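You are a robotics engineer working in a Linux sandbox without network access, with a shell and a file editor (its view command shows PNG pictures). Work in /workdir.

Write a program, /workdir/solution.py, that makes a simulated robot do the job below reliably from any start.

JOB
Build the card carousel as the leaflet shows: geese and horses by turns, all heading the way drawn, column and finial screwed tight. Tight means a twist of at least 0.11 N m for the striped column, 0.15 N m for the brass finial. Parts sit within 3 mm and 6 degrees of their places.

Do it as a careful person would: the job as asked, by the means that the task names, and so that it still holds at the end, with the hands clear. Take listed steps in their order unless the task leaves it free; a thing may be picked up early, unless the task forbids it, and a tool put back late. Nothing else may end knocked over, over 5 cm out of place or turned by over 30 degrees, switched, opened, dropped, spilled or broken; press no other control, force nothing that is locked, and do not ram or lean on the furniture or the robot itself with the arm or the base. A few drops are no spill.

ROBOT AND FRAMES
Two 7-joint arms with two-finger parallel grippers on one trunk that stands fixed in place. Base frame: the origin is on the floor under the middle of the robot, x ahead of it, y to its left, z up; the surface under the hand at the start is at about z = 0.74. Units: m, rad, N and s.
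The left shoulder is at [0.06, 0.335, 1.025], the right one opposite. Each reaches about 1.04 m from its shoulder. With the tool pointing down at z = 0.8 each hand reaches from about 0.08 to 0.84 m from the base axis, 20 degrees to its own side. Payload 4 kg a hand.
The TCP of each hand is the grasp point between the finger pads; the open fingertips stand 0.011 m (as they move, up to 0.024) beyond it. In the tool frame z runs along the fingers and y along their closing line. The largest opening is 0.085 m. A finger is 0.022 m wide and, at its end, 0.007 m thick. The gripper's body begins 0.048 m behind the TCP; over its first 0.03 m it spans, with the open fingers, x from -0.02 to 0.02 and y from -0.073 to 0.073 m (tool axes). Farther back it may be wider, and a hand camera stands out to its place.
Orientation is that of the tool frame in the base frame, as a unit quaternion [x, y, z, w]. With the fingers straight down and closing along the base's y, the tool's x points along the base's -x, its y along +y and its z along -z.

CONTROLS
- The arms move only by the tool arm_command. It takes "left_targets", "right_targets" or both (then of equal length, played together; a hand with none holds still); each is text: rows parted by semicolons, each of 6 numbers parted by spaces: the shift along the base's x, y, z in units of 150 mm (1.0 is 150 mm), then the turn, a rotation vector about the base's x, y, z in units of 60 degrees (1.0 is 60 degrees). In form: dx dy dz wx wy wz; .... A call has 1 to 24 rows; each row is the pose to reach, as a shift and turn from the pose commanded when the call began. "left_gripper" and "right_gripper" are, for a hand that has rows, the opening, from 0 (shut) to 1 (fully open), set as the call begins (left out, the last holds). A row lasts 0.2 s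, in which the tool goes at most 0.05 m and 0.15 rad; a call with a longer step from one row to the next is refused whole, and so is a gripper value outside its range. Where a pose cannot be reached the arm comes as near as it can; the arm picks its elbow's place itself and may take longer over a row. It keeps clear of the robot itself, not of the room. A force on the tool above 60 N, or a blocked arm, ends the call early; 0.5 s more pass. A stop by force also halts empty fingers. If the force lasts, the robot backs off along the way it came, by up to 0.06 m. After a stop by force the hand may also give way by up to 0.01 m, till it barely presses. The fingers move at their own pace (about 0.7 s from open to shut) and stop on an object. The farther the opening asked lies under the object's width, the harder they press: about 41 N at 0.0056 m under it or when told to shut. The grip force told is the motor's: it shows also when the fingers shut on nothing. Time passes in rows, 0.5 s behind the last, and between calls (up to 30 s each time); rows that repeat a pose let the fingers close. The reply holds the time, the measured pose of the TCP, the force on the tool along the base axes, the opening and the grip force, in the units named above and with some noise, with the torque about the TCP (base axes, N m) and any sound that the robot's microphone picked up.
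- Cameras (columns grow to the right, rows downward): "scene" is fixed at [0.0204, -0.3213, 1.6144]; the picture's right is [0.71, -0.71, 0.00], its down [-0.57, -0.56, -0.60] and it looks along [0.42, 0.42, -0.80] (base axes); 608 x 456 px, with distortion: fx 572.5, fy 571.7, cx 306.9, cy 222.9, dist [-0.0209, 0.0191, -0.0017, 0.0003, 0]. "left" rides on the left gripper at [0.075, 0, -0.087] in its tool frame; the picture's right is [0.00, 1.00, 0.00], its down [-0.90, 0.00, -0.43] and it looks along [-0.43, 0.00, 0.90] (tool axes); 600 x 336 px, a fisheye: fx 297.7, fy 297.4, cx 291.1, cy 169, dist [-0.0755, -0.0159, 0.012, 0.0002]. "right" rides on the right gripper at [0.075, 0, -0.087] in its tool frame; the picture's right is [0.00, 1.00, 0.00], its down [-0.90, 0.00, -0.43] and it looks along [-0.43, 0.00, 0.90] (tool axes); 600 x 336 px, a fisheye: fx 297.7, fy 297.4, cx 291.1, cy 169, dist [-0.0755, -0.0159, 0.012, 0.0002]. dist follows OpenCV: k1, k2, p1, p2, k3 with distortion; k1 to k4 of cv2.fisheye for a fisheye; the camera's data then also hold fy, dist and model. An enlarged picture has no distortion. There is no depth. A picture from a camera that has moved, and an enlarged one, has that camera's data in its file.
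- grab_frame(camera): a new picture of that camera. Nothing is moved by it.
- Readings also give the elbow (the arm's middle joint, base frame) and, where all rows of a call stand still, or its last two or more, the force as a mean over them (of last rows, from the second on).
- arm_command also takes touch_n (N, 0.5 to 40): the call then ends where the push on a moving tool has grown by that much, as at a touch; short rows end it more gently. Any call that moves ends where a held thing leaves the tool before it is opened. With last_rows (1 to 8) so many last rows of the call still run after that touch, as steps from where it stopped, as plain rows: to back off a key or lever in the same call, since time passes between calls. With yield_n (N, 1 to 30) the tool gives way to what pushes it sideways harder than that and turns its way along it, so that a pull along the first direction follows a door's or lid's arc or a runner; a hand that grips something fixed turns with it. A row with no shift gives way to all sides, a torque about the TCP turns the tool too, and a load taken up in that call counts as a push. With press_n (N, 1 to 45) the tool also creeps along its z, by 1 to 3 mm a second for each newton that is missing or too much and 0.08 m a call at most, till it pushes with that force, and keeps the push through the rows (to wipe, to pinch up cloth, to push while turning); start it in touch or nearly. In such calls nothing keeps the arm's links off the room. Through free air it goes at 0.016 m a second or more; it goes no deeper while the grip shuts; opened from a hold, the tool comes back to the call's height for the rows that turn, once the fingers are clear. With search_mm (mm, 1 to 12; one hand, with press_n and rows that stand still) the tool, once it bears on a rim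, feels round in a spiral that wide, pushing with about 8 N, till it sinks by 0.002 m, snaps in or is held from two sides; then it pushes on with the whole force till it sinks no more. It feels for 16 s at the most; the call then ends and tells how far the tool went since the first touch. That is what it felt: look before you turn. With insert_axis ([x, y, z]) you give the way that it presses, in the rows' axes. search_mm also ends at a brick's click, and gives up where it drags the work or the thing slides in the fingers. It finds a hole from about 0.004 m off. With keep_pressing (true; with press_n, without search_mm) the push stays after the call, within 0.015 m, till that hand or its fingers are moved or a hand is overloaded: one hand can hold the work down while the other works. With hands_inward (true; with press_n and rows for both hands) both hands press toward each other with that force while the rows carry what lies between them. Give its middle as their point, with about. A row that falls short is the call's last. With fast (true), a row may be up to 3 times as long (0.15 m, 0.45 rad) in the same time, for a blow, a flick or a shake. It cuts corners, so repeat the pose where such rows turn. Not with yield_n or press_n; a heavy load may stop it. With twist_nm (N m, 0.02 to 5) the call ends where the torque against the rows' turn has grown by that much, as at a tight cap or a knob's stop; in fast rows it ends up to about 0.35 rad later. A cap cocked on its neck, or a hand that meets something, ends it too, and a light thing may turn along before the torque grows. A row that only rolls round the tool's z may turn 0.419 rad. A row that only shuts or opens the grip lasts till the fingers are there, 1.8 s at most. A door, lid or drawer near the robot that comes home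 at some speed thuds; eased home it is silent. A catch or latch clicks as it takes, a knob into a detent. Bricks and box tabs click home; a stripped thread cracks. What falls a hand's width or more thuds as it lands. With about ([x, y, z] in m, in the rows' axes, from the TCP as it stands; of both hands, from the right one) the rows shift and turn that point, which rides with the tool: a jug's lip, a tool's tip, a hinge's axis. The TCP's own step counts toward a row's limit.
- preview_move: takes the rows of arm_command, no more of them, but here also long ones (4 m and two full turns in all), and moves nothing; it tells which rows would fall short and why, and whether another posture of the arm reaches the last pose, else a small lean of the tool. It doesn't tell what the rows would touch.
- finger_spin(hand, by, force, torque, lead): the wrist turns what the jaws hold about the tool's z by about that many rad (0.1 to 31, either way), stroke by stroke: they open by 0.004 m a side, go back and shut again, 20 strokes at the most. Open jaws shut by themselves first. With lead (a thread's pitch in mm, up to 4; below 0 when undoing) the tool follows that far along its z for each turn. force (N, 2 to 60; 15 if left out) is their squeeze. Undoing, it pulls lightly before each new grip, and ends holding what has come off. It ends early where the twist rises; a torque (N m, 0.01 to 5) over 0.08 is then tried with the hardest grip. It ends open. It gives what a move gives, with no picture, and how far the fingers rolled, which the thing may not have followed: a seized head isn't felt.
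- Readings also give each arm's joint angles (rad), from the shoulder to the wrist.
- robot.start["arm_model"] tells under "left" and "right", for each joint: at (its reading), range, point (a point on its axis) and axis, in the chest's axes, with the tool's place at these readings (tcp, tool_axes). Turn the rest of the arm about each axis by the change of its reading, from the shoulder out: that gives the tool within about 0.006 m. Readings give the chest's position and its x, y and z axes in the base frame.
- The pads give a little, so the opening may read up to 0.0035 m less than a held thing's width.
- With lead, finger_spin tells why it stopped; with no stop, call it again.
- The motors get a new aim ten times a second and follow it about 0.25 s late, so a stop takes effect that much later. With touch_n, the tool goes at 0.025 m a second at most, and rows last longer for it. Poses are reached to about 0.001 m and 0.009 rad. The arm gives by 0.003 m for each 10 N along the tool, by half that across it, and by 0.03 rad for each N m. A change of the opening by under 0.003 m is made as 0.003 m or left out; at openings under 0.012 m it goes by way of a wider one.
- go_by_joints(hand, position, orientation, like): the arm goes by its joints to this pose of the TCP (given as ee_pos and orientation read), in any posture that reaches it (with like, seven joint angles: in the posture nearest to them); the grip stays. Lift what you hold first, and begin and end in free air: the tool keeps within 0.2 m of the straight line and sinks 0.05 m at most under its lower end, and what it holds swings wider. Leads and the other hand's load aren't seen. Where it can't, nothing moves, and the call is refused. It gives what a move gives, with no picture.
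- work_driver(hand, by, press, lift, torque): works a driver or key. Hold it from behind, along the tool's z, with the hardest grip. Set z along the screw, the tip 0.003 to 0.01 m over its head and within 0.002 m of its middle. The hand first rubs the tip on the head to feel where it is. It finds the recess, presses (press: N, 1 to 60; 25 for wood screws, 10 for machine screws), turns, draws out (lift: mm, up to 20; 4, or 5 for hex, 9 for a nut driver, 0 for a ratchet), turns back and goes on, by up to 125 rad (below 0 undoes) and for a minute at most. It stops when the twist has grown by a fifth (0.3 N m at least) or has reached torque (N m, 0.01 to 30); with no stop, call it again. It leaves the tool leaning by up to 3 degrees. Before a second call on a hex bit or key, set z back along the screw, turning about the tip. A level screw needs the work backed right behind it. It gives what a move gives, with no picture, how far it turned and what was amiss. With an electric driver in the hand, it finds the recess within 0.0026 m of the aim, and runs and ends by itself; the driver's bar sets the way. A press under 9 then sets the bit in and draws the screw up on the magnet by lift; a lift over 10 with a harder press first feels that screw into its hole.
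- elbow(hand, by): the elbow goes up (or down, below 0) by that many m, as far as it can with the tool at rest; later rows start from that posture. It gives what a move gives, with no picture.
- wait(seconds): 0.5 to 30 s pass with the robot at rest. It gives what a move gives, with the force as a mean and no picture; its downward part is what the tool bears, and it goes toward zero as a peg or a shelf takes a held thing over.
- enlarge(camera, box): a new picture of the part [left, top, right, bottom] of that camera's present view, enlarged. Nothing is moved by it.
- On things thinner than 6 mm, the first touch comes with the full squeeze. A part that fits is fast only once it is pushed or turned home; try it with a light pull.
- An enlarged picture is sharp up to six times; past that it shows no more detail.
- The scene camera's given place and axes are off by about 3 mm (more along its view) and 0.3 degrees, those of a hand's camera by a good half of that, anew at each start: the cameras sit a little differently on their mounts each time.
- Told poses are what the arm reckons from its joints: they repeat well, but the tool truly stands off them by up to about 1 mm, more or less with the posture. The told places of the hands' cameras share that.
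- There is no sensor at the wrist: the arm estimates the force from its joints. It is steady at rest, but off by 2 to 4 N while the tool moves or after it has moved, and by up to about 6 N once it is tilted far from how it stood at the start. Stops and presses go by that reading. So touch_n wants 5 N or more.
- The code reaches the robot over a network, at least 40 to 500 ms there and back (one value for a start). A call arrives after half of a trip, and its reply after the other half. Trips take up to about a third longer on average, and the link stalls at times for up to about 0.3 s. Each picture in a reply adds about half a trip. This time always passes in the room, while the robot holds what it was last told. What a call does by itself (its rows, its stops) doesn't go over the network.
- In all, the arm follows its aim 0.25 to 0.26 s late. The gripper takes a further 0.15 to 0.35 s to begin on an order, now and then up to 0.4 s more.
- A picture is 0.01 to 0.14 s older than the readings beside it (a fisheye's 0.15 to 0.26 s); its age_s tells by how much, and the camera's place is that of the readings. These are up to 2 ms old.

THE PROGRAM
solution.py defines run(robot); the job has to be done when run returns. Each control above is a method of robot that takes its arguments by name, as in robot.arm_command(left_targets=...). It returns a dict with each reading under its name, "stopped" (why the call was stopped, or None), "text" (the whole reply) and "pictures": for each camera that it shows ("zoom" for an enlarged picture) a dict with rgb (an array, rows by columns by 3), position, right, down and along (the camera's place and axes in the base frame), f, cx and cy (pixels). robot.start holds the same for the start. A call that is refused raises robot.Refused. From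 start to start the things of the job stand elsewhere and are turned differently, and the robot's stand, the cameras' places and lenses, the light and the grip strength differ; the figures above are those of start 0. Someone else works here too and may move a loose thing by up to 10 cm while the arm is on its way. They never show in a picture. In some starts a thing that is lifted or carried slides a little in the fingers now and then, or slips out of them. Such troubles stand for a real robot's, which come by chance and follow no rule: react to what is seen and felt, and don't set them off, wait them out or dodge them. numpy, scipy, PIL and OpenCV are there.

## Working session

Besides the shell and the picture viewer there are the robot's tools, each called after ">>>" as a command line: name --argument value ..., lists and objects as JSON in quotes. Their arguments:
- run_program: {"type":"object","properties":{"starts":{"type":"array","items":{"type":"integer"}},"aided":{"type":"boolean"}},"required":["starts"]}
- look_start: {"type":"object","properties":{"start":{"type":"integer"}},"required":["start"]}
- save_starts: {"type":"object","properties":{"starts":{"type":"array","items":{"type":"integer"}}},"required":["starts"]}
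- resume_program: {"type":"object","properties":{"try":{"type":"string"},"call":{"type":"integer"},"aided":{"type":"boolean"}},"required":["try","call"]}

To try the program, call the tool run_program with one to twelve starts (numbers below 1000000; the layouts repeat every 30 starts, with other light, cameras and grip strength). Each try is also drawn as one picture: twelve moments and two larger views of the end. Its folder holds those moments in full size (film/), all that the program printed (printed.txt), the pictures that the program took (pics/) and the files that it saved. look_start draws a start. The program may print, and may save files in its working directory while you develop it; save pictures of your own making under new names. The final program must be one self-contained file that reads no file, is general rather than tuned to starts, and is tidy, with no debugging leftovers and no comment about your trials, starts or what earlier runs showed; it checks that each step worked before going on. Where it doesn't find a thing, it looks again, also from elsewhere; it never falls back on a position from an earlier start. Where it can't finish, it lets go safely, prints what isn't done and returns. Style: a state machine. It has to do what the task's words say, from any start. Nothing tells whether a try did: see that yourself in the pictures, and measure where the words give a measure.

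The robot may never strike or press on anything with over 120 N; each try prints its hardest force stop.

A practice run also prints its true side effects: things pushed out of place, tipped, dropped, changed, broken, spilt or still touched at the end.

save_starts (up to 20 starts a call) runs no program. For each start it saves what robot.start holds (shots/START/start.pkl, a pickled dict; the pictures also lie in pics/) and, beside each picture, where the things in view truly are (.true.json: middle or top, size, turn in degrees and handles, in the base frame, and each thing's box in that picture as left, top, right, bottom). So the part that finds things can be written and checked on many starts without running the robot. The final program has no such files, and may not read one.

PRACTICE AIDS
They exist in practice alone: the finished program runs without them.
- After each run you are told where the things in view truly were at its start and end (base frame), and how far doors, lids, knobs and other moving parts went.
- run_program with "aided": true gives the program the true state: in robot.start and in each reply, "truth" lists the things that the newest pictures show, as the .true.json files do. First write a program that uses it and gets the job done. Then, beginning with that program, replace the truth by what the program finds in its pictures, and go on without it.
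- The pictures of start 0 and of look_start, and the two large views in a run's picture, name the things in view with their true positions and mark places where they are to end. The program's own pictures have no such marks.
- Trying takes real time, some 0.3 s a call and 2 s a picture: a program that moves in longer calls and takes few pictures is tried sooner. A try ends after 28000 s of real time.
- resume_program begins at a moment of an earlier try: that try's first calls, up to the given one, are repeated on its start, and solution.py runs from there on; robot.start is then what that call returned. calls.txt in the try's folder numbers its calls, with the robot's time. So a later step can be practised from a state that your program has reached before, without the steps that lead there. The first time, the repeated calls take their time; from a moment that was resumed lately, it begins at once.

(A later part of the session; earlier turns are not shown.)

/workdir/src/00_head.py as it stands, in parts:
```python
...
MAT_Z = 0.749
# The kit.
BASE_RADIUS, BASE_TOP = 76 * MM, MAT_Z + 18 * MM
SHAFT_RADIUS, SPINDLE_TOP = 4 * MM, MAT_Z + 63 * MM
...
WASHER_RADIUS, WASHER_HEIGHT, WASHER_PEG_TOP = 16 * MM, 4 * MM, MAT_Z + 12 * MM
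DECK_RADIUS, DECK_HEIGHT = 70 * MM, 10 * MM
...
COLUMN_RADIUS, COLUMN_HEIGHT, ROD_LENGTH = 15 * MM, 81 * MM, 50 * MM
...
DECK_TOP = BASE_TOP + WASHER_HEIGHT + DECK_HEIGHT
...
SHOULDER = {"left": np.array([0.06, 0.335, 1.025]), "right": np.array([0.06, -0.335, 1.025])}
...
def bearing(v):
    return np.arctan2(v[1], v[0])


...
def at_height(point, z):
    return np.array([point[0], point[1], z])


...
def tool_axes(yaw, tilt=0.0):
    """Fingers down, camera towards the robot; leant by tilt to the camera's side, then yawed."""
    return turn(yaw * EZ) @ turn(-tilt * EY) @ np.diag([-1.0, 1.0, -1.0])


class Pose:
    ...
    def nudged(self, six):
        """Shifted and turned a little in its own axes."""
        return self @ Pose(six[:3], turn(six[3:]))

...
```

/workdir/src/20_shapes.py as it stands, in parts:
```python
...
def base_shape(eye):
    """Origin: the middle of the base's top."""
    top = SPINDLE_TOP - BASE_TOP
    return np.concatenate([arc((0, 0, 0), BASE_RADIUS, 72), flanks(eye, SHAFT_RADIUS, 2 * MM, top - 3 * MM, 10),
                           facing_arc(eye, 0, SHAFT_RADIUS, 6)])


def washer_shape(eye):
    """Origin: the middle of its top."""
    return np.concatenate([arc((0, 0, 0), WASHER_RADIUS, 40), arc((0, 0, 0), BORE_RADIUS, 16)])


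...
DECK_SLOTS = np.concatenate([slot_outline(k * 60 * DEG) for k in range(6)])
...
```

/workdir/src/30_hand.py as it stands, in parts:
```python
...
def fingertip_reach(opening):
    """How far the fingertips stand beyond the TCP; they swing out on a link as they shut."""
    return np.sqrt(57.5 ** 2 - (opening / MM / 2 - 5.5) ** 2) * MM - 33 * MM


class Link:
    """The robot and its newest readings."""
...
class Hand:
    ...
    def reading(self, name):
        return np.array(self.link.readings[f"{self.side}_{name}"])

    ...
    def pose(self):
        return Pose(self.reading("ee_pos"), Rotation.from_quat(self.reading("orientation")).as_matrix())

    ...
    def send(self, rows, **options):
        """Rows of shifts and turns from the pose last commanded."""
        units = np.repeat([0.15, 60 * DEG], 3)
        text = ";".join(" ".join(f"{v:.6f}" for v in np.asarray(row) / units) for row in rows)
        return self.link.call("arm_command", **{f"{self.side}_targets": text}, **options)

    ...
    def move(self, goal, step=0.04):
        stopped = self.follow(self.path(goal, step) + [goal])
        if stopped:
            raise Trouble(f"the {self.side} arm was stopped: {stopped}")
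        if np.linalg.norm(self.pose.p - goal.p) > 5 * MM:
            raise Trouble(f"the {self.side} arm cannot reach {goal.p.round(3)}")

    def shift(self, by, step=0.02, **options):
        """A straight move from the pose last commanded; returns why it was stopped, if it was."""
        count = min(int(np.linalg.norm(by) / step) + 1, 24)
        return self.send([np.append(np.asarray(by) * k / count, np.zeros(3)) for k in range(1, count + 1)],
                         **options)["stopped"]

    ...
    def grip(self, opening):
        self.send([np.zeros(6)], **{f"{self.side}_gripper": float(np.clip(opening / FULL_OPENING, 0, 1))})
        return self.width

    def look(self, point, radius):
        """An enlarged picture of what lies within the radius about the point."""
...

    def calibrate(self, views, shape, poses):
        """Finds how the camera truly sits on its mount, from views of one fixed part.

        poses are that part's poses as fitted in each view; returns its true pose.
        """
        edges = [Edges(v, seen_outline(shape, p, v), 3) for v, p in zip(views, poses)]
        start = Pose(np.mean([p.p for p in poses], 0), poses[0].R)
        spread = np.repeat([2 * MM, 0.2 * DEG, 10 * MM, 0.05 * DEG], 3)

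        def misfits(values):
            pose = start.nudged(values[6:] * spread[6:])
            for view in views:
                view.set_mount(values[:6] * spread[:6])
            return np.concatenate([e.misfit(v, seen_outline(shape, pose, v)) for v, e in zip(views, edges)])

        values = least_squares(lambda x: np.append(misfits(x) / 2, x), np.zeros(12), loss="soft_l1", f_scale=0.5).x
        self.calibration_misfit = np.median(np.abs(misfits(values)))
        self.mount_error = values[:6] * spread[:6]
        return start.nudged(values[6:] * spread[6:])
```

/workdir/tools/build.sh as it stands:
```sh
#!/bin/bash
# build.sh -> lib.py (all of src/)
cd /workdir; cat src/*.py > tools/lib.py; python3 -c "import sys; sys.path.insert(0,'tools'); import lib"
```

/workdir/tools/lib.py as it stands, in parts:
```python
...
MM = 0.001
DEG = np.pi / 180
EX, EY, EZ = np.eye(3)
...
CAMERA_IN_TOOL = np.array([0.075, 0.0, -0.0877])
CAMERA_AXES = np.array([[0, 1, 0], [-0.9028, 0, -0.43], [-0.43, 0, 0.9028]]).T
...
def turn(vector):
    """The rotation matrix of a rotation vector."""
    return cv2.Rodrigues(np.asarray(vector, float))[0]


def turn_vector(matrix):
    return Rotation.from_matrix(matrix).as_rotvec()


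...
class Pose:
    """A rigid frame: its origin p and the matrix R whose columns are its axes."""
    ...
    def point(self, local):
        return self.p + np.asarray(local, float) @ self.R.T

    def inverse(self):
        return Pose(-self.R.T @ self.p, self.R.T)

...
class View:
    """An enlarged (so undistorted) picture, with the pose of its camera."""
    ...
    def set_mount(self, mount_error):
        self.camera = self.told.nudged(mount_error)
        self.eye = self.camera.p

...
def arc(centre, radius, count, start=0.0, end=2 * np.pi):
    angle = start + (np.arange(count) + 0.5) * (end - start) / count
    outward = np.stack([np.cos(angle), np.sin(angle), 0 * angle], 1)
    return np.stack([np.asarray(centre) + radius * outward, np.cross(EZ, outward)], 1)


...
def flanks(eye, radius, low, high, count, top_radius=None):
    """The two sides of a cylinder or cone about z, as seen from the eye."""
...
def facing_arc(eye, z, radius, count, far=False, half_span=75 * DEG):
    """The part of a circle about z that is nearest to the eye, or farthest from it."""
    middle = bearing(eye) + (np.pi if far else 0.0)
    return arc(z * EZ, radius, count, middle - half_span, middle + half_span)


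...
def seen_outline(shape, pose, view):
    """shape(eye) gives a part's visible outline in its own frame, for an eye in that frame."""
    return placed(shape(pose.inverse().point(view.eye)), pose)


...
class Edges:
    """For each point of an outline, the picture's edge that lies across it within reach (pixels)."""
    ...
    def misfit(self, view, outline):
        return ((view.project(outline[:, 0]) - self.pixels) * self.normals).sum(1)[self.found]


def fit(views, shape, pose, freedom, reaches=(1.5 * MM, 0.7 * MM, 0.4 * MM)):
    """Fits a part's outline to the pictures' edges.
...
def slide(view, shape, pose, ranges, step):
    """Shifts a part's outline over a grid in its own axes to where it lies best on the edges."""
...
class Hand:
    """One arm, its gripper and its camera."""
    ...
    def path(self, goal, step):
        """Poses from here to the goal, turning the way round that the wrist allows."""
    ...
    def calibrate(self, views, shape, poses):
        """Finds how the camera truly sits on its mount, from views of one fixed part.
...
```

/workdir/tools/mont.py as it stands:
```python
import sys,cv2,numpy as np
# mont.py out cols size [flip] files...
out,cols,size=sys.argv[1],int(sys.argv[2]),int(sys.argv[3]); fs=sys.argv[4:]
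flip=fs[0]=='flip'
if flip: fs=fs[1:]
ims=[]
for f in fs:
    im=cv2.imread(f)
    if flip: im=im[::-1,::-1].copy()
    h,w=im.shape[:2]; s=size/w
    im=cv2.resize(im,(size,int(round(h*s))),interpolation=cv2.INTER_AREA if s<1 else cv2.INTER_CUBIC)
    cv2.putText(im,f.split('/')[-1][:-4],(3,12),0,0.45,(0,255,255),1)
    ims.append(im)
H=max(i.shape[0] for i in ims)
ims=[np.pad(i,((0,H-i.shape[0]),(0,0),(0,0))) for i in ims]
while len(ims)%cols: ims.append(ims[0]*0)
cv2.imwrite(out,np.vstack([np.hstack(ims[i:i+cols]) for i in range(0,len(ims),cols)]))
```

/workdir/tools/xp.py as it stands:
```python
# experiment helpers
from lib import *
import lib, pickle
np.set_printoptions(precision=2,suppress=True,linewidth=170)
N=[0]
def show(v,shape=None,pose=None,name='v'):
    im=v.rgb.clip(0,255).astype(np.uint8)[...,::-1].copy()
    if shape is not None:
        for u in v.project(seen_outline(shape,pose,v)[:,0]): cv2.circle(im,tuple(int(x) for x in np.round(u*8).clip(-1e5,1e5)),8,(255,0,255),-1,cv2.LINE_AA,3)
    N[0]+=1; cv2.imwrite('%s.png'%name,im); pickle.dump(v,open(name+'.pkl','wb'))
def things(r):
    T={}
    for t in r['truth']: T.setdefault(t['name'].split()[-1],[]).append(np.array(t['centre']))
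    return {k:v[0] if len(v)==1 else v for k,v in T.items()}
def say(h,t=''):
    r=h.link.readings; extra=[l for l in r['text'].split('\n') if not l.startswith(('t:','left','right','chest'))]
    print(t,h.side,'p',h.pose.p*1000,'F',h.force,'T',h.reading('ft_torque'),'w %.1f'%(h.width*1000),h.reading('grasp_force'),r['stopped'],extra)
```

```bash
cd /workdir/runs/009_start13; head -62 printed.txt | cut -c1-200; python3 ../../tools/mont.py ../../out/m.png 4 400 cleft1.png washer_held.png washer_on.png deck_held.png deck_on.png col.png col_held.png col_on.png
```

```text
right 0 [ 468.65 -119.34  770.62] 0.5001598542849461 0.826530612244898 [ 0.11  0.58 -0.56  1.68  0.36  0.99  2.13] [ 0.49 -0.    0.94 -2.44] [ 74.64   0.11 -87.83]
right 1 [ 467.56 -119.01  770.15] 0.49186983581282934 0.9156626506024096 [ 0.75  0.65 -0.07  1.68  0.61  1.09  0.88] [ 0.5  -0.57  1.08 -0.91] [ 74.97   0.03 -87.29]
right 2 [ 468.37 -119.52  771.28] 0.4753521108199045 0.8571428571428571 [ 0.2   0.48 -0.24  1.82 -0.04  0.74  0.98] [ 0.46  0.21  0.75 -1.12] [ 75.07   0.46 -87.55]
right 3 [ 467.08 -119.22  770.35] 0.5461093218266355 0.826530612244898 [ 0.56  0.49  0.12  1.69 -0.07  0.96 -0.11] [ 0.5  -0.    0.96  0.18] [ 75.61  -1.08 -87.13]
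right 4 [ 467.71 -119.69  770.23] 0.4833639718669716 0.8620689655172413 [ 0.38  0.67  0.27  1.61 -0.59  1.19 -0.74] [0.52 0.44 1.12 0.89] [ 75.05   0.09 -87.73]
right 5 [ 467.97 -118.51  770.58] 0.4997597599521072 0.8469387755102041 [ 0.92  0.58  0.67  1.73 -0.42  0.98 -1.87] [ 0.49 -0.01  0.92  2.27] [ 74.96  -0.48 -86.89]
cal [ 467.9  -119.26  768.62] [-0.66 -1.39  1.44 -1.53  2.02  5.06] 0.7951978153123114
[[-0.54 -0.06  0.43  0.5   0.33 -0.1 ]
 [ 0.13 -0.3   0.43  0.51 -1.07 -0.58]
 [ 0.99 -0.43  0.9   0.56  0.46  0.33]]
 rest [ 467.2 -120.   887.3] [ 451.6 -193.   974.5] [ 75.    -0.52 -86.89] [-0.25 -0.24 -1.58]
 rest [ 467.2 -119.9  887.4] [ 451.6 -193.   974.5] [ 75.1   -0.55 -86.79] [-0.17 -0.38 -1.55]
 rest [ 467.2 -119.9  887.4] [ 451.6 -193.   974.5] [ 75.1   -0.55 -86.79] [-0.17 -0.38 -1.55]
 rest [ 467.2 -119.9  887.4] [ 451.6 -193.   974.5] [ 75.1   -0.55 -86.79] [-0.18 -0.43 -1.56]
 step 0.3 [ 0.  -0.1  0. ] [0. 0. 0.]
 step 0.3 [0.  0.1 0. ] [0. 0. 0.]
 step 0.3 [ 0.8 -0.3 -0.2] [0. 0. 0.]
 step -0.3 [0. 0. 0.] [0. 0. 0.]
 step -0.3 [-0.9  0.5 -0.2] [0. 0. 0.]
 step -0.3 [ 0.   0.  -0.1] [0. 0. 0.]
 step -0.3 [0. 0. 0.] [0. 0. 0.]
 step 0.1 [0. 0. 0.] [0. 0. 0.]
 step 0.1 [0. 0. 0.] [0. 0. 0.]
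 step 0.1 [0. 0. 0.] [0. 0. 0.]
left 0 [ 468.68 -119.53  768.01] 0.7826989898292406 0.9183673469387755 [ 0.54  0.93 -0.71  1.06  0.57  1.32  2.12] [ 0.64 -0.    1.24  2.44] [ 74.84   0.47 -87.96]
left 1 [ 468.89 -117.33  767.84] 0.6350788332285429 0.8571428571428571 [ 0.96  0.95 -0.27  1.05  0.72  1.4   1.05] [0.64 0.52 1.34 1.15] [ 74.95   0.26 -87.86]
left 2 [ 466.62 -118.65  767.61] 0.795317451628333 0.9387755102040817 [ 0.54  0.81 -0.45  1.24  0.22  1.03  0.78] [ 0.6  -0.16  1.03  1.03] [ 75.7    0.32 -87.88]
left 3 [ 464.91 -119.25  767.48] 0.8297373782400005 0.8061224489795918 [ 0.78  0.83 -0.12  1.06  0.09  1.27 -0.23] [ 0.64 -0.    1.27 -0.18] [ 74.98   0.84 -87.54]
left 4 [ 463.85 -122.03  768.  ] 0.6866018514119603 0.9213483146067416 [ 0.62  0.98 -0.04  0.93 -0.37  1.42 -1.1 ] [ 0.66 -0.4   1.43 -1.1 ] [ 74.4    0.11 -87.67]
left 5 [ 466.26 -121.82  767.48] 0.8185353852443844 0.826530612244898 [ 1.    0.85  0.35  1.1  -0.27  1.23 -2.1 ] [ 0.63  0.01  1.22 -2.28] [ 75.11  -0.   -87.36]
cal [ 466.51 -119.95  770.28] [-0.19  0.36 -3.31  3.7  -0.1  -3.14] 0.7370056351714989
[[ 0.2  -0.64  0.1   0.12 -0.43 -0.39]
 [ 0.39 -0.62 -0.1  -0.25 -0.24  0.03]
 [ 0.45 -0.09  0.33  0.1  -0.54  0.09]]
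 rest [ 466.3 -120.6  886.6] [476.6 -46.6 974.3] [ 75.11  -0.   -87.36] [ 0.53 -2.51  0.59]
 rest [ 466.3 -120.6  886.6] [476.6 -46.6 974.4] [ 75.11  -0.   -87.46] [ 0.5  -2.55  0.64]
 rest [ 466.3 -120.6  886.6] [476.6 -46.6 974.4] [ 75.11  -0.   -87.46] [ 0.53 -2.53  0.59]
 rest [ 466.3 -120.6  886.6] [476.6 -46.6 974.3] [ 75.11  -0.   -87.36] [ 0.53 -2.51  0.59]
 step 0.3 [0. 0. 0.] [0. 0. 0.]
 step 0.3 [0. 0. 0.] [0. 0. 0.]
 step 0.3 [ 1.6  0.6 -0.3] [0. 0. 0.]
 step -0.3 [-0.1 -0.1  0.1] [0. 0. 0.]
 step -0.3 [-1.2 -0.6  0.1] [0. 0. 0.]
 step -0.3 [ 0.   0.  -0.1] [0. 0. 0.]
 step -0.3 [0. 0. 0.] [0. 0. 0.]
 step 0.1 [0. 0. 0.] [0. 0. 0.]
 step 0.1 [0. 0. 0.] [0. 0. 0.]
 step 0.1 [0. 0. 0.] [0. 0. 0.]
washer [301.65  15.39 764.16] 0.7409535927051072 0.9821428571428571
  settled [-0.05  0.31  0.01]
grip left p [301.6  15.6 782.8] F [-0.4 -0.2 -0.1] T [ 0.06  0.09 -0.07] w 28.4 0.1 None []
lift left p [301.2  16.5 858.1] F [-0.7 -1.2 -1.5] T [ 0.05 -0.01 -0.04] w 28.4 0.0 None []
held [ 0.11 -0.19 18.64] [ 2.19  0.57 16.74] 0.17857142857142858 7.344931402997801
  settled [-0.26 -0.2   0.06]
 left p [ 468.2 -119.   835.8] F [-1.  -1.6 -0.6] T [ 0.18 -0.14 -0.14] w 28.4 0.0 None []
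down left p [ 468.9 -118.5  792.8] F [ 0.3 -0.2  1.6] T [-0.04  0.15  0.  ] w 28.4 0.1 stopped in row 3 (left hand): the force on the tool changed by as much as was asked; the commanded pose now lies 
deck [288.33 137.97 761.99] -10.960271282540598 0.7045691270606984 0.9883720930232558
  settled [ 0.47 -0.07  0.3 ]
grip left p [287.8 138.3 787.8] F [-0.4 -1.5 -1.1] T [ 0.1  -0.12 -0.1 ] w 28.4 19.9 None []
lift left p [287.6 138.  872.7] F [-1.   0.5 -1.8] T [-0.04 -0.03 -0.07] w 28.4 19.6 None []
held [-0.12 -0.54 25.81] [-0.51  0.42 26.12] 0.8488372093023255 0.22293236552200651
  settled [-0.83  0.2  -0.72]
```

View /workdir/out/m.png

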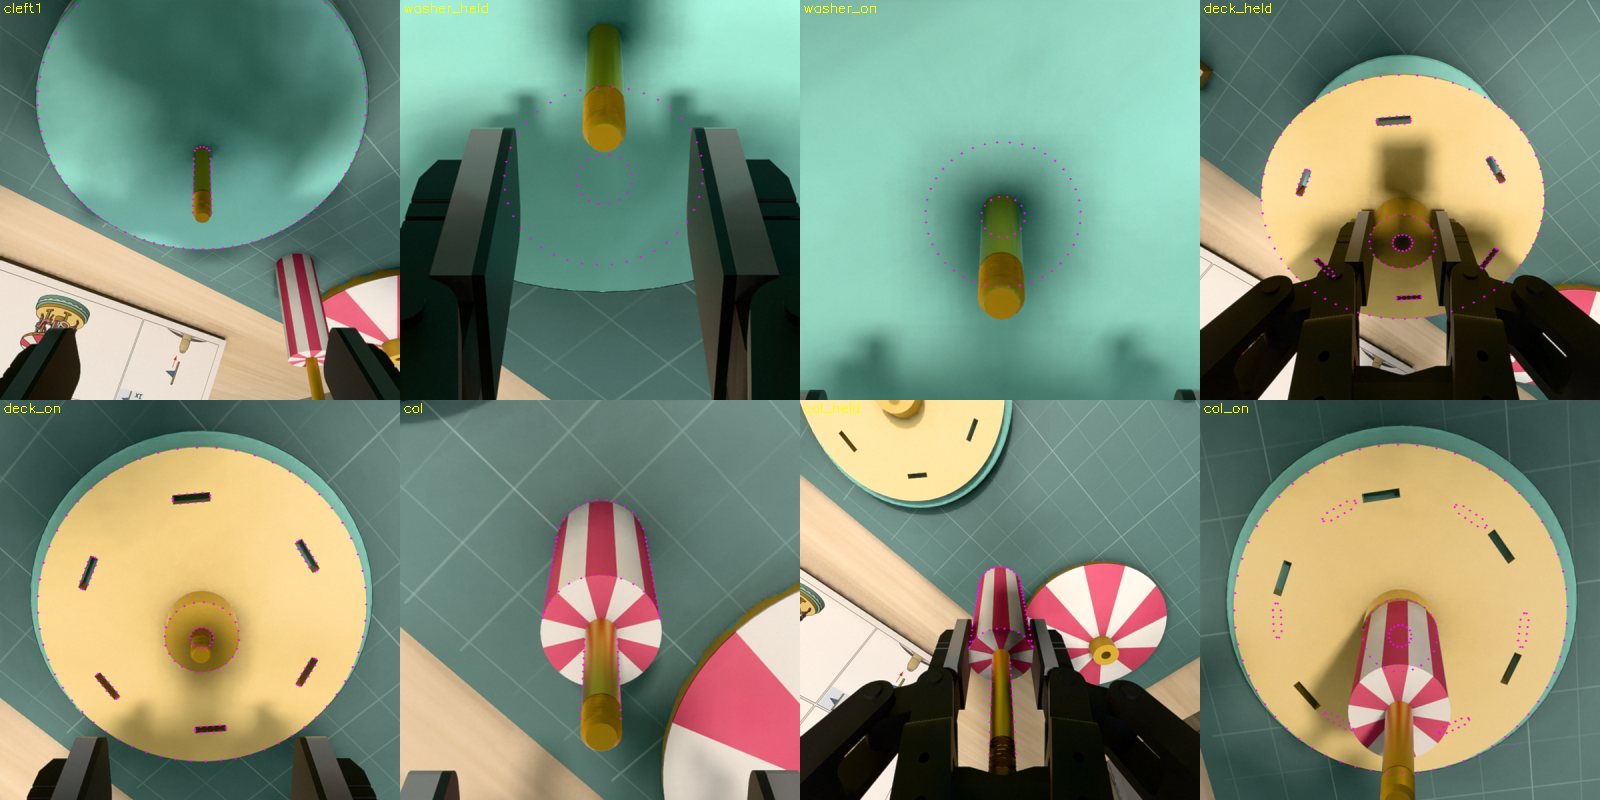

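```bash
cd /workdir
cat > /tmp/a.py <<'E'
import sys; sys.path.insert(0,'/workdir/tools')
from xp import *
M=np.array([2.475,1.157,1.859,4.411,-0.767,1.966])*1e-3
P=[pickle.load(open('/workdir/runs/007_start10/d%02d.pkl'%i,'rb')) for i in range(11)]
class Fake: pass
for mode in ('cam','tool'):
    vs=[View(p,M) for p in P]; D=Pose([.4435,.1854,.7598],turn(-.063*EZ))
    ps=[fit([v],deck_shape,D,[3*MM]*3+[.5*DEG]*3)[0] for v in vs]
    if mode=='tool':
        for i,(v,p) in enumerate(zip(vs,P)):
            r=p['reading']; t=Pose(r['left_ee_pos'],Rotation.from_quat(r['left_orientation']).as_matrix())
            d=t.inverse()@v.told; print(d.p*1000,turn_vector(d.R@CAMERA_AXES.T)*1000, v.told.point(-CAMERA_AXES.T@CAMERA_IN_TOOL)*1000-t.p*1000)
            rel=v.camera.inverse()@ps[i]; v.told=t@Pose(CAMERA_IN_TOOL,CAMERA_AXES); v.set_mount(M); ps[i]=v.camera@rel
    h=Fake(); b=Hand.calibrate(h,vs,deck_shape,ps); print(mode,b.p*1000,h.mount_error*1000,h.calibration_misfit)
    fs=[fit([v],deck_shape,b,[3*MM]*3+[.5*DEG]*3)[0] for v in vs]
    print(np.array([np.r_[f.p-b.p,turn_vector(f.R@b.R.T)]*1000 for f in fs]).T)
v=pickle.load(open('/workdir/runs/009_start13/cleft1.pkl','rb'))
im=cv2.imread('/workdir/runs/006_start10/column.png')[::-1,::-1][330:560,420:600]
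im2=cv2.imread('/workdir/runs/006_start10/goose.png')[::-1,::-1][150:380,0:180]
im3=cv2.imread('/workdir/runs/009_start13/deck_on.png')[20:250,20:200]
cv2.imwrite('/workdir/out/m.png',cv2.resize(np.hstack([im,im2,im3]),None,fx=2,fy=2))
E
python3 /tmp/a.py
```

```text
cam [443.51 185.38 759.78] [ 2.39  1.04  1.87  3.94 -0.48  2.21] 0.25722095224876806
[[-0.02 -0.25  0.12 -0.06 -0.16  0.23  0.16  0.06  0.02 -0.08 -0.06]
 [-0.24 -0.02  0.03  0.05  0.05  0.02  0.21  0.08  0.08 -0.07  0.06]
 [ 0.07 -0.19  0.05  0.07  0.32  0.04  0.3   0.07 -0.09 -0.05  0.06]
 [ 0.43 -0.42 -0.13  0.67  2.16  2.29  1.91 -0.61  0.14 -1.17  0.43]
 [ 0.52 -0.43 -1.08 -1.69 -1.08 -0.78 -2.34 -2.13  0.13 -0.4   0.16]
 [-0.34  0.17  0.13  0.09  0.1   0.29  0.46  0.57  1.14 -0.2   0.19]]
[ 75.18  -0.25 -88.05] [ 0.81 -0.97  0.03] [-0.09 -0.32  0.43]
[ 75.18   0.55 -87.94] [-0.67 -0.32  2.16] [-0.46  0.09  0.27]
[ 74.96  -0.03 -88.1 ] [-0.41 -0.21  1.98] [0.09 0.12 0.42]
[ 74.87   0.05 -88.05] [-0.68 -0.22  0.58] [-0.14 -0.07  0.37]
[ 75.14  -0.29 -88.34] [ 0.23 -0.91  0.78] [-0.29  0.23  0.71]
[ 75.17   0.15 -87.35] [ 1.94 -0.59  0.15] [-0.09  0.08 -0.31]
[ 75.01  -0.31 -88.18] [ 0.05 -0.57 -0.18] [-0.3   0.18  0.5 ]
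[ 74.49  -0.71 -87.61] [-1.41 -0.75  0.02] [-0.54  0.58  0.22]
[ 74.61   0.07 -87.68] [-0.45  1.22 -1.7 ] [-0.24  0.3   0.02]
[ 75.09   0.58 -87.74] [-1.78  2.18 -0.15] [-0.75 -0.31 -0.05]
[ 74.6   0.3 -87.8] [-1.68 -0.09  0.53] [-0.41  0.41  0.11]
tool [443.85 185.39 758.81] [ 1.89 -0.23  2.41  0.14  2.34 -1.82] 0.43968996362948504
[[-0.45 -0.14 -0.28 -0.2  -0.06  0.2  -0.1   0.08  0.11  0.36  0.27]
 [ 0.23 -0.2  -0.16  0.15 -0.09  0.2  -0.18 -0.14  0.18  0.21 -0.12]
 [-0.15 -0.25 -0.16 -0.09 -0.18  0.55 -0.16 -0.11 -0.07  0.38  0.17]
 [ 0.87  1.43  1.53 -0.6  -1.97 -0.22 -2.45  0.76  3.91  3.48  2.75]
 [-2.72 -2.48  0.57  1.37 -1.03 -5.17 -1.66  0.47 -1.29 -0.54 -1.08]
 [-0.14  2.46  2.25  0.83  1.01  0.62  0.41  0.06 -0.49 -0.09  0.92]]
```

View /workdir/out/m.png

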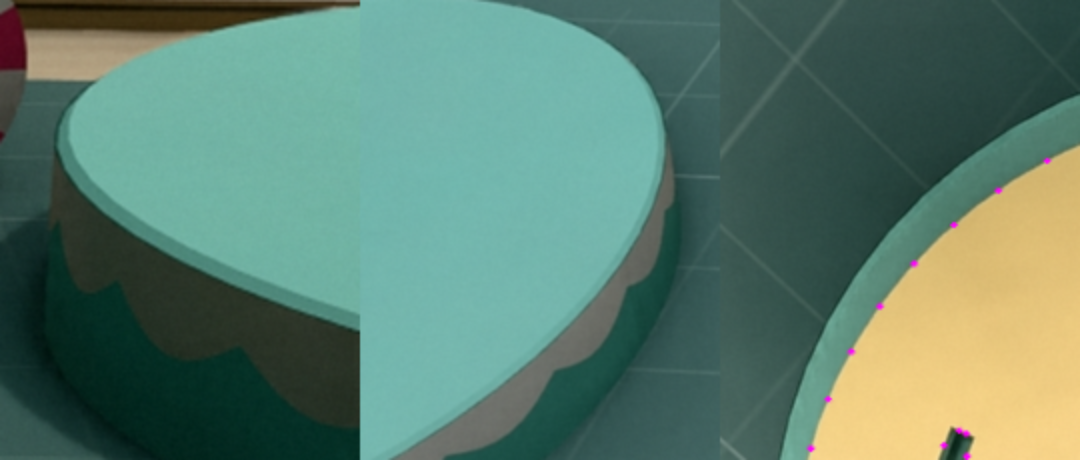

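```bash
cd /workdir; cat > /tmp/a.py <<'E'
import sys; sys.path.insert(0,'/workdir/tools')
from xp import *
class Fake: pass
def spindle(eye): 
    return np.concatenate([flanks(eye,4*MM,4*MM,42*MM,10),facing_arc(eye,2*MM,4*MM,6),facing_arc(eye,45*MM,3*MM,6,far=True,half_span=50*DEG)])
rim=lambda eye:arc((0,0,0),76*MM,72)
for side in ('left','right'):
    vs=[pickle.load(open('/workdir/runs/009_start13/c%s%d.pkl'%(side,i),'rb')) for i in range(6)]
    for v in vs: v.set_mount(np.zeros(6))
    B=Pose([.467,-.12,.767])
    ps=[fit([v],rim,slide(v,rim,B,(6*MM,6*MM,4*MM),MM)[0],[3*MM]*3+[0]*3)[0] for v in vs]
    h=Fake(); b=Hand.calibrate(h,vs,rim,ps); print(side,b.p*1000,h.mount_error*1000,h.calibration_misfit)
    fs=[fit([v],rim,b,[3*MM]*3+[0]*3) for v in vs]
    print(np.array([np.r_[(f.p-b.p)*1000,q] for f,q in fs]).T)
    for v,(f,q) in list(zip(vs,fs))[:3]:
        o=seen_outline(rim,f,v); e=Edges(v,o,4); print(e.misfit(v,o)[::4].round(1))
    fs2=[fit([v],spindle,f,[3*MM]*2+[0]*4) for v,(f,q) in zip(vs,fs)]
    print('spindle-rim',np.array([np.r_[(g.p-f.p)[:2]*1000,q] for (f,_),(g,q) in zip(fs,fs2)]).T)
E
python3 /tmp/a.py
```

```text
left [ 466.45 -120.13  769.52] [-0.13  0.15 -2.47  4.06 -0.05 -3.41] 0.44977585279163196
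[[ 0.36 -0.22  0.08  0.08  0.43 -0.26]
 [ 0.52 -0.16 -0.05 -0.12  0.36  0.08]
 [ 0.37 -0.1   0.09 -0.14  0.34  0.08]
 [ 1.    0.98  1.    1.    0.95  1.  ]]
[-0.2  0.   0.2 -0.1  0.1  0.3  0.1 -0.1  0.2 -0.1  0.1 -0.3  0.2 -0.2 -0.   0.5  0.   0.1]
[-0.5  0.4  0.2  0.2 -0.1 -0.3 -0.6 -0.7  0.4  0.2 -0.3  0.3 -0.1 -0.1 -0.5]
[ 0.2  0.3  0.4  0.6 -0.4 -0.3 -0.2 -0.3  0.2 -0.   0.5 -0.   0.2 -0.3 -0.1 -0.1 -0.2  0.1]
spindle-rim [[-0.32 -0.35 -0.    0.09  0.59  0.24]
 [ 0.31 -0.26 -0.04 -0.17  0.08  0.27]
 [ 0.84  0.56  0.91  0.72  0.5   0.72]]
right [ 467.93 -119.28  768.53] [-1.44 -0.93  2.44 -0.57  4.78  7.27] 0.44299925267835494
[[ 0.03 -0.26  0.24 -0.1  -0.18  0.05]
 [-0.01  0.04 -0.01  0.33 -0.28  0.04]
 [ 0.3   0.14  0.05 -0.2   0.11 -0.39]
 [ 0.97  0.98  1.    1.    0.98  1.  ]]
[ 0.1  0.3  0.4  0.   0.1 -0.3 -0.2 -0.4  0.3  0.1  0.2 -0.   0.1 -0.1 -0.4 -0.2 -0.1  0.5]
[ 0.5 -0.1  0.1 -0.2  0.8  0.1 -0.1 -0.7 -0.4 -0.3  0.1  0.3  0.4  0.3]
[-0.2  0.1 -0.3 -0.1 -0.1  0.1  0.3  0.3 -0.2 -0.5 -0.2 -0.2 -0.  -0.1 -0.   0.2  0.1  0.4]
spindle-rim [[-0.47 -0.86 -0.29  0.03  0.53  0.13]
 [-0.32  0.64  0.14  0.26 -0.4  -0.45]
 [ 0.78  0.69  0.62  0.91  1.    0.91]]
```

```bash
cd /workdir; python3 - <<'E'
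s=open('src/00_head.py').read()
s=s.replace("BASE_RADIUS, BASE_TOP = 76 * MM, MAT_Z + 18 * MM","BASE_RADIUS, BASE_TOP, BASE_BEVEL = 76 * MM, MAT_Z + 20 * MM, 2 * MM")
open('src/00_head.py','w').write(s)
s=open('src/20_shapes.py').read()
a=s.index('    top = SPINDLE_TOP'); b=s.index('def washer_shape')
s=s[:a]+"    return arc(-BASE_BEVEL * EZ, BASE_RADIUS, 120)\n\n\n"+s[b:]
open('src/20_shapes.py','w').write(s)
s=open('src/30_hand.py').read()
s=s.replace("def calibrate(self, views, shape, poses):","def calibrate(self, views, shape, poses, height):")
s=s.replace("start = Pose(np.mean([p.p for p in poses], 0), poses[0].R)","start = Pose(at_height(np.mean([p.p for p in poses], 0), height), turn(poses[0].yaw * EZ))")
s=s.replace("spread = np.repeat([2 * MM, 0.2 * DEG, 10 * MM, 0.05 * DEG], 3)","spread = np.array([2 * MM] * 3 + [0.12 * DEG] * 3 + [10 * MM, 10 * MM, 0.1 * MM, 0.03 * DEG, 0.03 * DEG, DEG])")
s=s.replace("np.append(misfits(x) / 2, x), np.zeros(12), loss=\"soft_l1\", f_scale=0.5)","np.append(np.arctan(misfits(x) / 3), x), np.zeros(12))")
open('src/30_hand.py','w').write(s)
E
tools/build.sh
cat >> tools/xp.py <<'E'
def put(h,goal,point=np.zeros(3)):
    h.move(goal); print('  at',(h.pose.point(point)-goal.point(point))*1000)
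def calib(h,B,shape,z,rad):
    vs=[];ps=[]; toward=bearing(B.p-SHOULDER[h.side])
    for i,(yaw,tilt,zz) in enumerate([(40,0,.11),(90,25,.11),(140,0,.22),(200,0,.11),(260,25,.11),(310,0,.2)]):
        h.move(Pose(B.p+zz*EZ,tool_axes(toward+h.sense*yaw*DEG,tilt*DEG)))
        v=h.look(B.p,rad); p,s=slide(v,shape,B,(6*MM,6*MM,3*MM),MM); p,q=fit([v],shape,p,[3*MM,3*MM,3*MM,.3*DEG,.3*DEG,2*DEG])
        vs.append(v); ps.append(p)
    b=h.calibrate(vs,shape,ps,z); print('cal',h.side,b.p*1000,h.mount_error*1000,h.calibration_misfit)
    print(np.array([(fit([v],shape,b,[3*MM,3*MM,3*MM,0,0,0])[0].p-b.p)*1000 for v in vs]).T)
    return b
def find_deck(h,D,r=40):
    v=h.look(D.p,0.07+r*MM)
    D,s=slide(v,deck_shape,D,(r*MM,r*MM,0),2*MM)
    D,s=max((slide(v,deck_shape,D.nudged([0,0,0,0,0,a*DEG]),(2*MM,2*MM,0),MM) for a in range(-30,30,2)),key=lambda r:r[1])
    D,q=fit([v],deck_shape,D,[2*MM]*3+[.3*DEG,.3*DEG,2*DEG]); print('deck',D.p*1000,D.yaw/DEG,s,q); return D,v
E
cat > solution.py <<'E'
import sys; sys.path.insert(0,'/workdir/tools')
from xp import *
def run(robot):
    T=things(robot.start); link=Link(robot); L=Hand(link,'left'); R=Hand(link,'right')
    B=Pose(at_height(T['base'],BASE_TOP)); out={'T':T}
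    L.move(Pose([0.4,0.35,1.05],tool_axes(20*DEG)))
    for h in (R,L):
        b=calib(h,B,base_shape,BASE_TOP,0.085); out[h.side]=(b.p,h.mount_error)
        h.move(Pose(B.p+[-0.1,0.25*h.sense,0.25],tool_axes(h.sense*60*DEG)))
    pickle.dump(out,open('/workdir/out/cal.pkl','wb'))
    B=out['left'][0]
    A=tool_axes(45*DEG); W=Pose(at_height(T['washer'],WASHER_PEG_TOP))
    L.move(Pose(W.p+0.08*EZ,A)); L.grip(0.045); v=L.look(W.p,0.03)
    W,s=slide(v,washer_shape,W,(5*MM,5*MM,0),0.5*MM); W,q=fit([v],washer_shape,W,[2*MM]*3+[0]*3); print('washer',W.p*1000,s,q)
    put(L,Pose(W.p+(fingertip_reach(0.032)-6*MM)*EZ,A)); L.grip(0.028); say(L,'grip')
    held=L.pose.inverse()@W
    L.shift(0.075*EZ); say(L,'lift'); L.move(Pose(at_height(B,0.85),A))
    v=L.look((L.pose@held).p,0.03); W,q=fit([v],washer_shape,L.pose@held,[2*MM]*3+[3*DEG,3*DEG,0]); show(v,washer_shape,W,'washer_held')
    print('held',held.p*1000,(L.pose.inverse()@W).p*1000,q,W.lean/DEG); held=L.pose.inverse()@W
    put(L,Pose(at_height(B,SPINDLE_TOP+7*MM)-A@held.p,A),held.p)
    L.shift(-0.052*EZ,touch_n=6); print('washer z',L.pose.point(held.p)*1000); L.grip(0.045); L.shift(0.08*EZ); v=L.look(B,0.04); show(v,washer_shape,Pose(B+4*MM*EZ),'washer_on')
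    print('washer on',fit([v],washer_shape,Pose(B+4*MM*EZ),[2*MM]*3+[0]*3)[0].p*1000)
    D=Pose(at_height(T['deck'],MAT_Z+DECK_HEIGHT))
    L.move(Pose(D.p+0.14*EZ,A)); D,v=find_deck(L,D)
    put(L,Pose(D.p+(fingertip_reach(0.03)+2*MM)*EZ,A)); L.grip(0.0); say(L,'grip')
    held=L.pose.inverse()@D
    L.shift(0.085*EZ); L.move(Pose(at_height(B,0.865),A))
    v=L.look((L.pose@held).p,0.08); D,q=fit([v],deck_shape,L.pose@held,[2*MM]*3+[3*DEG,3*DEG,3*DEG])
    print('held',held.p*1000,(L.pose.inverse()@D).p*1000,q,D.lean/DEG); held=L.pose.inverse()@D
    put(L,Pose(at_height(B,SPINDLE_TOP+14*MM)-A@held.p,A),held.p)
    L.shift(-0.048*EZ,touch_n=6); print('deck z',L.pose.point(held.p)*1000); L.grip(0.045); L.shift(0.1*EZ); D,v=find_deck(L,Pose(at_height(B,DECK_TOP)),4)
    C=Pose(at_height(T['column'],MAT_Z+COLUMN_HEIGHT))
    L.move(Pose(C.p+0.1*EZ,A)); v=L.look(C.p-0.015*EZ,0.05)
    C,s=slide(v,column_shape,C,(6*MM,6*MM,0),MM); C,q=fit([v],column_shape,C,[2*MM]*3+[0]*3); print('col',C.p*1000,s,q)
    put(L,Pose(C.p+(fingertip_reach(0.03)-19*MM)*EZ,A)); L.grip(0.0); say(L,'grip')
    held=L.pose.inverse()@C
    L.shift(0.075*EZ)
    foot=held.point(-COLUMN_HEIGHT*EZ); A=tool_axes(290*DEG)
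    put(L,Pose(at_height(B,SPINDLE_TOP+4*MM)-A@foot,A),foot); say(L)
    L.shift(-0.02*EZ,touch_n=6); print('foot',L.pose.point(foot)*1000); say(L,'TOUCH')
    slots=lambda eye:DECK_SLOTS
    for stroke in range(5):
        for k in range(9):
            L.send([[0,0,0,0,0,-0.1*i] for i in (1,2,3,4,5,5)],press_n=12,twist_nm=0.4)
            print(stroke,k,'yaw %.1f'%(L.pose.yaw/DEG),'z %.1f'%(L.pose.p[2]*1000),L.force,L.reading('ft_torque'),link.readings['stopped'])
            if link.readings['stopped']: break
        if link.readings['stopped']: break
        L.grip(0.04); L.move(Pose(L.pose.p,A)); L.grip(0)
    find_deck(L,Pose(at_height(B,DECK_TOP)),2)
    for k in range(25):
        L.send([[0,0,0,0,0,-0.03*i] for i in (1,2,2,2)],press_n=12)
        print(k,'yaw %.1f'%(L.pose.yaw/DEG),'z %.1f'%(L.pose.p[2]*1000),end=' '); say(L)
E
```

```text
(no output)
```

>>> run_program --starts '[13]' --aided true

```text
start 13: the program ran to its end; ended at 314 s after 155 calls; force stops 0; side effects: cr column is still touched; picture: runs/010_start13/film.png
truly, at the start (base frame, m): carousel base middle [0.467, -0.12, 0.78], turned -90.0 degrees; plastic washer middle [0.302, 0.016, 0.759], turned -90.0 degrees; carousel deck middle [0.289, 0.139, 0.762], turned -161.0 degrees; carousel goose middle [0.441, -0.275, 0.801], turned -90.0 degrees; carousel horse middle [0.441, -0.35, 0.801], turned -90.0 degrees; carousel goose middle [0.521, -0.425, 0.801], turned -90.0 degrees; carousel horse middle [0.521, -0.275, 0.801], turned -90.0 degrees; carousel goose middle [0.521, -0.35, 0.801], turned -90.0 degrees; carousel horse middle [0.441, -0.425, 0.801], turned -90.0 degrees; striped canopy middle [0.495, 0.145, 0.773], turned -90.0 degrees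; pennant flag middle [0.331, -0.372, 0.777], turned -90.0 degrees; striped column middle [0.507, 0.015, 0.814], turned -90.0 degrees; brass finial middle [0.325, -0.162, 0.762], turned 128.0 degrees; carousel project board middle [0.412, -0.12, 0.751], turned -90.0 degrees; carousel leaflet middle [0.757, -0.12, 0.873], turned -88.0 degrees; scalloped mount middle [0.573, -0.665, 0.799], turned -90.0 degrees
truly, at the end (base frame, m): carousel base middle [0.472, -0.12, 0.78], turned -93.0 degrees; plastic washer middle [0.473, -0.12, 0.771], turned -110.0 degrees; carousel deck middle [0.472, -0.121, 0.786], turned -163.0 degrees; carousel goose middle [0.442, -0.275, 0.801], turned -90.0 degrees; carousel horse middle [0.441, -0.35, 0.801], turned -90.0 degrees; carousel goose middle [0.521, -0.425, 0.801], turned -90.0 degrees; carousel horse middle [0.522, -0.275, 0.801], turned -90.0 degrees; carousel goose middle [0.521, -0.35, 0.801], turned -90.0 degrees; carousel horse middle [0.441, -0.425, 0.801], turned -90.0 degrees; striped canopy middle [0.495, 0.145, 0.773], turned -90.0 degrees; pennant flag middle [0.331, -0.373, 0.777], turned -90.0 degrees; striped column middle [0.472, -0.12, 0.869], turned 67.0 degrees; brass finial middle [0.325, -0.162, 0.762], turned 128.0 degrees; carousel project board middle [0.412, -0.12, 0.751], turned -90.0 degrees; carousel leaflet middle [0.757, -0.12, 0.873], turned -88.0 degrees; tree layer middle [0.526, -0.665, 0.799], turned -90.0 degrees
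6] F [-1.9 -1.  12.3] T [ 0.28  0.21 -0.02] w 29.9 19.5 None []
3 yaw 96.2 z 886.6  left p [ 471.3 -120.9  886.6] F [-2.7 -1.5 12.3] T [ 0.15  0.06 -0.05] w 29.9 20.1 None []
4 yaw 93.1 z 886.5  left p [ 471.5 -121.4  886.5] F [-0.6 -4.1 12.3] T [0.35 0.27 0.06] w 29.9 19.2 None []
5 yaw 89.4 z 886.5  left p [ 471.5 -121.3  886.5] F [-1.  -3.6 13. ] T [0.37 0.22 0.07] w 29.9 19.8 None []
6 yaw 85.9 z 886.5  left p [ 471.4 -121.2  886.5] F [ 0.  -3.6 11. ] T [0.4  0.32 0.06] w 29.9 19.6 None []
7 yaw 82.6 z 886.5  left p [ 471.4 -121.1  886.5] F [-1.1 -3.7 12.6] T [0.52 0.08 0.05] w 29.9 19.8 None []
8 yaw 79.3 z 886.5  left p [ 471.3 -121.1  886.5] F [-0.4 -4.8 10.9] T [ 0.59  0.05 -0.09] w 29.9 19.8 None []
9 yaw 75.9 z 886.5  left p [ 471.3 -121.   886.5] F [-0.5 -3.8 11.9] T [ 0.44  0.23 -0.13] w 29.9 19.6 None []
10 yaw 72.6 z 886.5  left p [ 471.3 -120.9  886.5] F [-0.8 -2.2 10.9] T [ 0.4   0.26 -0.07] w 29.9 19.6 None []
11 yaw 68.8 z 886.5  left p [ 471.3 -120.9  886.5] F [-1.4 -1.9 11.3] T [ 0.24  0.12 -0.04] w 29.9 20.4 None []
12 yaw 65.3 z 886.5  left p [ 471.3 -120.8  886.5] F [-1.3 -2.5 11.8] T [ 0.27  0.09 -0.02] w 29.9 20.3 None []
13 yaw 62.1 z 886.5  left p [ 471.3 -120.8  886.5] F [-2.1 -1.3 12.5] T [ 0.17 -0.05  0.  ] w 29.9 19.4 None []
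14 yaw 58.3 z 886.1  left p [ 471.1 -120.8  886.1] F [-2.5 -1.5 10.8] T [0.05 0.08 0.06] w 29.9 20.0 None []
15 yaw 55.1 z 886.1  left p [ 471.2 -120.7  886.1] F [-2.2 -1.8 12.1] T [ 0.31  0.05 -0.05] w 29.9 19.6 None []
16 yaw 51.4 z 886.1  left p [ 471.2 -120.7  886.1] F [-2.6 -2.4 12. ] T [ 0.2   0.18 -0.09] w 29.9 20.1 None []
17 yaw 48.2 z 886.1  left p [ 471.2 -120.6  886.1] F [-2.1 -1.9 10.2] T [ 0.31  0.23 -0.04] w 29.9 19.4 None []
18 yaw 44.8 z 886.1  left p [ 471.1 -120.6  886.1] F [-1.7 -1.2 11.5] T [0.02 0.46 0.05] w 29.9 20.0 None []
19 yaw 41.4 z 886.1  left p [ 471.1 -120.5  886.1] F [-2.8 -0.9 12.1] T [ 0.03  0.34 -0.03] w 29.9 19.5 None []
20 yaw 38.1 z 886.1  left p [ 471.2 -120.5  886.1] F [-3.4 -1.5 12.2] T [0.05 0.18 0.01] w 29.9 19.8 None []
21 yaw 34.8 z 886.1  left p [ 471.2 -120.4  886.1] F [-2.8 -1.1 11.2] T [-0.01  0.24 -0.04] w 29.9 19.3 None []
22 yaw 31.0 z 886.1  left p [ 471.2 -120.3  886.1] F [-2.6 -2.3 11.9] T [ 0.23  0.27 -0.02] w 29.9 19.8 None []
23 yaw 27.5 z 886.0  left p [ 471.2 -120.3  886. ] F [-1.8 -0.8 13.2] T [ 0.06  0.4  -0.06] w 29.9 19.7 None []
24 yaw 24.4 z 886.2  left p [ 471.5 -120.1  886.2] F [-1.8 -0.4 11.9] T [ 0.01  0.45 -0.02] w 29.9 20.1 None []
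```

```bash
cd /workdir/runs/010_start13; head -45 printed.txt | cut -c1-180; sed -n 60,100p calls.txt | tr '\n' ';'
```

```text
cal right [ 467.9  -119.35  769.1 ] [-0.09 -2.14  3.52 -3.08  0.04  1.14] 0.3568933614953673
[[-0.05  0.14 -0.01  0.17 -0.14 -0.12]
 [-0.1  -0.14  0.19 -0.09  0.29  0.01]
 [-0.    0.29  0.41  0.11  0.02 -0.11]]
cal left [ 466.49 -120.3   769.09] [-0.42 -2.18 -0.29 -0.22  0.67 -0.22] 0.5057676667252966
[[ 0.05  0.43 -0.14  0.2  -0.19 -0.19]
 [-0.07  0.65 -0.02 -0.23  0.03  0.19]
 [ 0.43 -0.38 -0.15  0.09  0.14  0.33]]
washer [301.48  15.02 760.66] 0.8236553446493711 1.0
  at [ 0.72 -0.32 -0.19]
grip left p [302.2  14.7 778.4] F [-0.4  0.1 -0.2] T [-0.07 -0.04  0.16] w 31.9 18.8 None []
lift left p [301.8  15.2 853.7] F [-1.4  0.6 -0.6] T [ 0.01 -0.2  -0.11] w 31.9 18.8 None []
held [ 0.26  0.8  17.74] [ 0.78  0.55 16.53] 0.8571428571428571 1.1767991707246777
  at [-0.26 -0.06  0.56]
washer z [ 466.33 -120.16  776.16]
washer on [ 466.79 -120.97  772.01]
deck [288.2  138.   758.47] -11.085115195393001 0.8106842055808745 0.9825581395348837
  at [ 0.2   0.   -0.08]
grip left p [288.4 137.9 784.4] F [-0.9  0.   1.5] T [0.08 0.11 0.04] w 28.4 19.7 None []
held [ 0.1   0.16 25.93] [ 0.48 -0.15 25.82] 0.8546511627906976 0.40632120761430446
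  at [-0.85 -0.67  0.48]
deck z [ 466.03 -121.17  782.48]
deck [ 466.37 -121.12  782.3 ] -10.64391627916487 0.7768324878346986 0.9418604651162791
col [506.96  14.42 825.03] 0.75825158065624 0.8
  at [ 1.74 -1.22  2.36]
grip left p [506.5  15.4 832.2] F [-3.3  1.5  6.4] T [ 0.37  0.1  -0.04] w 30.4 19.9 None []
  at [ 1.24  0.6  -0.26]
 left p [ 469.6 -119.9  903.9] F [-1.  -0.3 -0.8] T [-0.03  0.05  0.04] w 29.9 19.7 None []
foot [ 466.68 -119.84  805.25]
TOUCH left p [ 468.8 -120.   893.4] F [-0.9 -0.2 -0.2] T [-0.07  0.01 -0.05] w 29.9 20.0 stopped in row 2 (left hand): the force on the tool changed by as much as was asked; the co
0 0 yaw 81.6 z 886.6 [-5.4  1.3 10.6] [ 0.26 -0.36  0.22] None
0 1 yaw 52.7 z 886.6 [-6.9  4.2 12.6] [-0.4  -0.29  0.02] None
0 2 yaw 24.2 z 886.4 [-4.5  2.2 10.8] [-0.3  -0.13 -0.1 ] None
0 3 yaw -4.6 z 886.2 [-4.5  2.5 10.5] [-0.26  0.03 -0.06] None
0 4 yaw -33.2 z 886.1 [-1.9  0.7 11.4] [0.01 0.52 0.03] None
0 5 yaw -61.7 z 886.0 [-3.3  0.9 10.1] [0.04 0.25 0.08] None
0 6 yaw -90.3 z 885.9 [-2.9  0.1 11.8] [0.35 0.36 0.12] None
0 7 yaw -119.1 z 885.8 [-0.5 -0.8 11.4] [ 0.69  0.66 -0.04] None
0 8 yaw -147.5 z 885.7 [ 0.5 -0.9 10.6] [ 0.47  0.46 -0.02] None
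1 0 yaw 81.4 z 886.5 [-3.1  1.7 13.2] [-0.12 -0.25  0.  ] None
1 1 yaw 52.7 z 886.4 [-3.1  1.9 11.1] [-0.28 -0.35 -0.13] None
1 2 yaw 24.2 z 886.3 [-3.3  2.6 11.6] [-0.33  0.06 -0.2 ] None
1 3 yaw -4.8 z 886.2 [-2.9  1.4 11.3] [-0.36  0.21  0.16] None
1 4 yaw -33.1 z 886.1 [-0.9  0.2 12.6] [0.02 0.7  0.03] None
1 5 yaw -61.6 z 886.0 [ 0.3  0.5 12. ] [-0.05  0.68 -0.01] None
60 114.1 s arm_command;61 115.7 s arm_command;62 120.6 s arm_command;63 124.2 s arm_command;64 125.9 s arm_command;65 127.8 s arm_command;66 129.8 s arm_command;67 131.7 s arm_command;68 133.7 s arm_command;69 135.6 s arm_command;70 137.5 s arm_command;71 139.5 s arm_command;72 141.4 s arm_command;73 143.4 s arm_command;74 145.1 s arm_command;75 149.9 s arm_command;76 153.8 s arm_command;77 155.2 s arm_command;78 157.2 s arm_command;79 159.1 s arm_command;80 161.1 s arm_command;81 163.8 s arm_command;82 165.7 s arm_command;83 167.7 s arm_command;84 169.6 s arm_command;85 171.6 s arm_command;86 173.6 s arm_command;87 175.3 s arm_command;88 180.1 s arm_command;89 184.1 s arm_command;90 185.4 s arm_command;91 187.4 s arm_command;92 189.3 s arm_command;93 191.2 s arm_command;94 193.2 s arm_command;95 195.1 s arm_command;96 197.1 s arm_command;97 199.0 s arm_command;98 201.0 s arm_command;99 202.9 s arm_command;100 204.5 s arm_command;
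```

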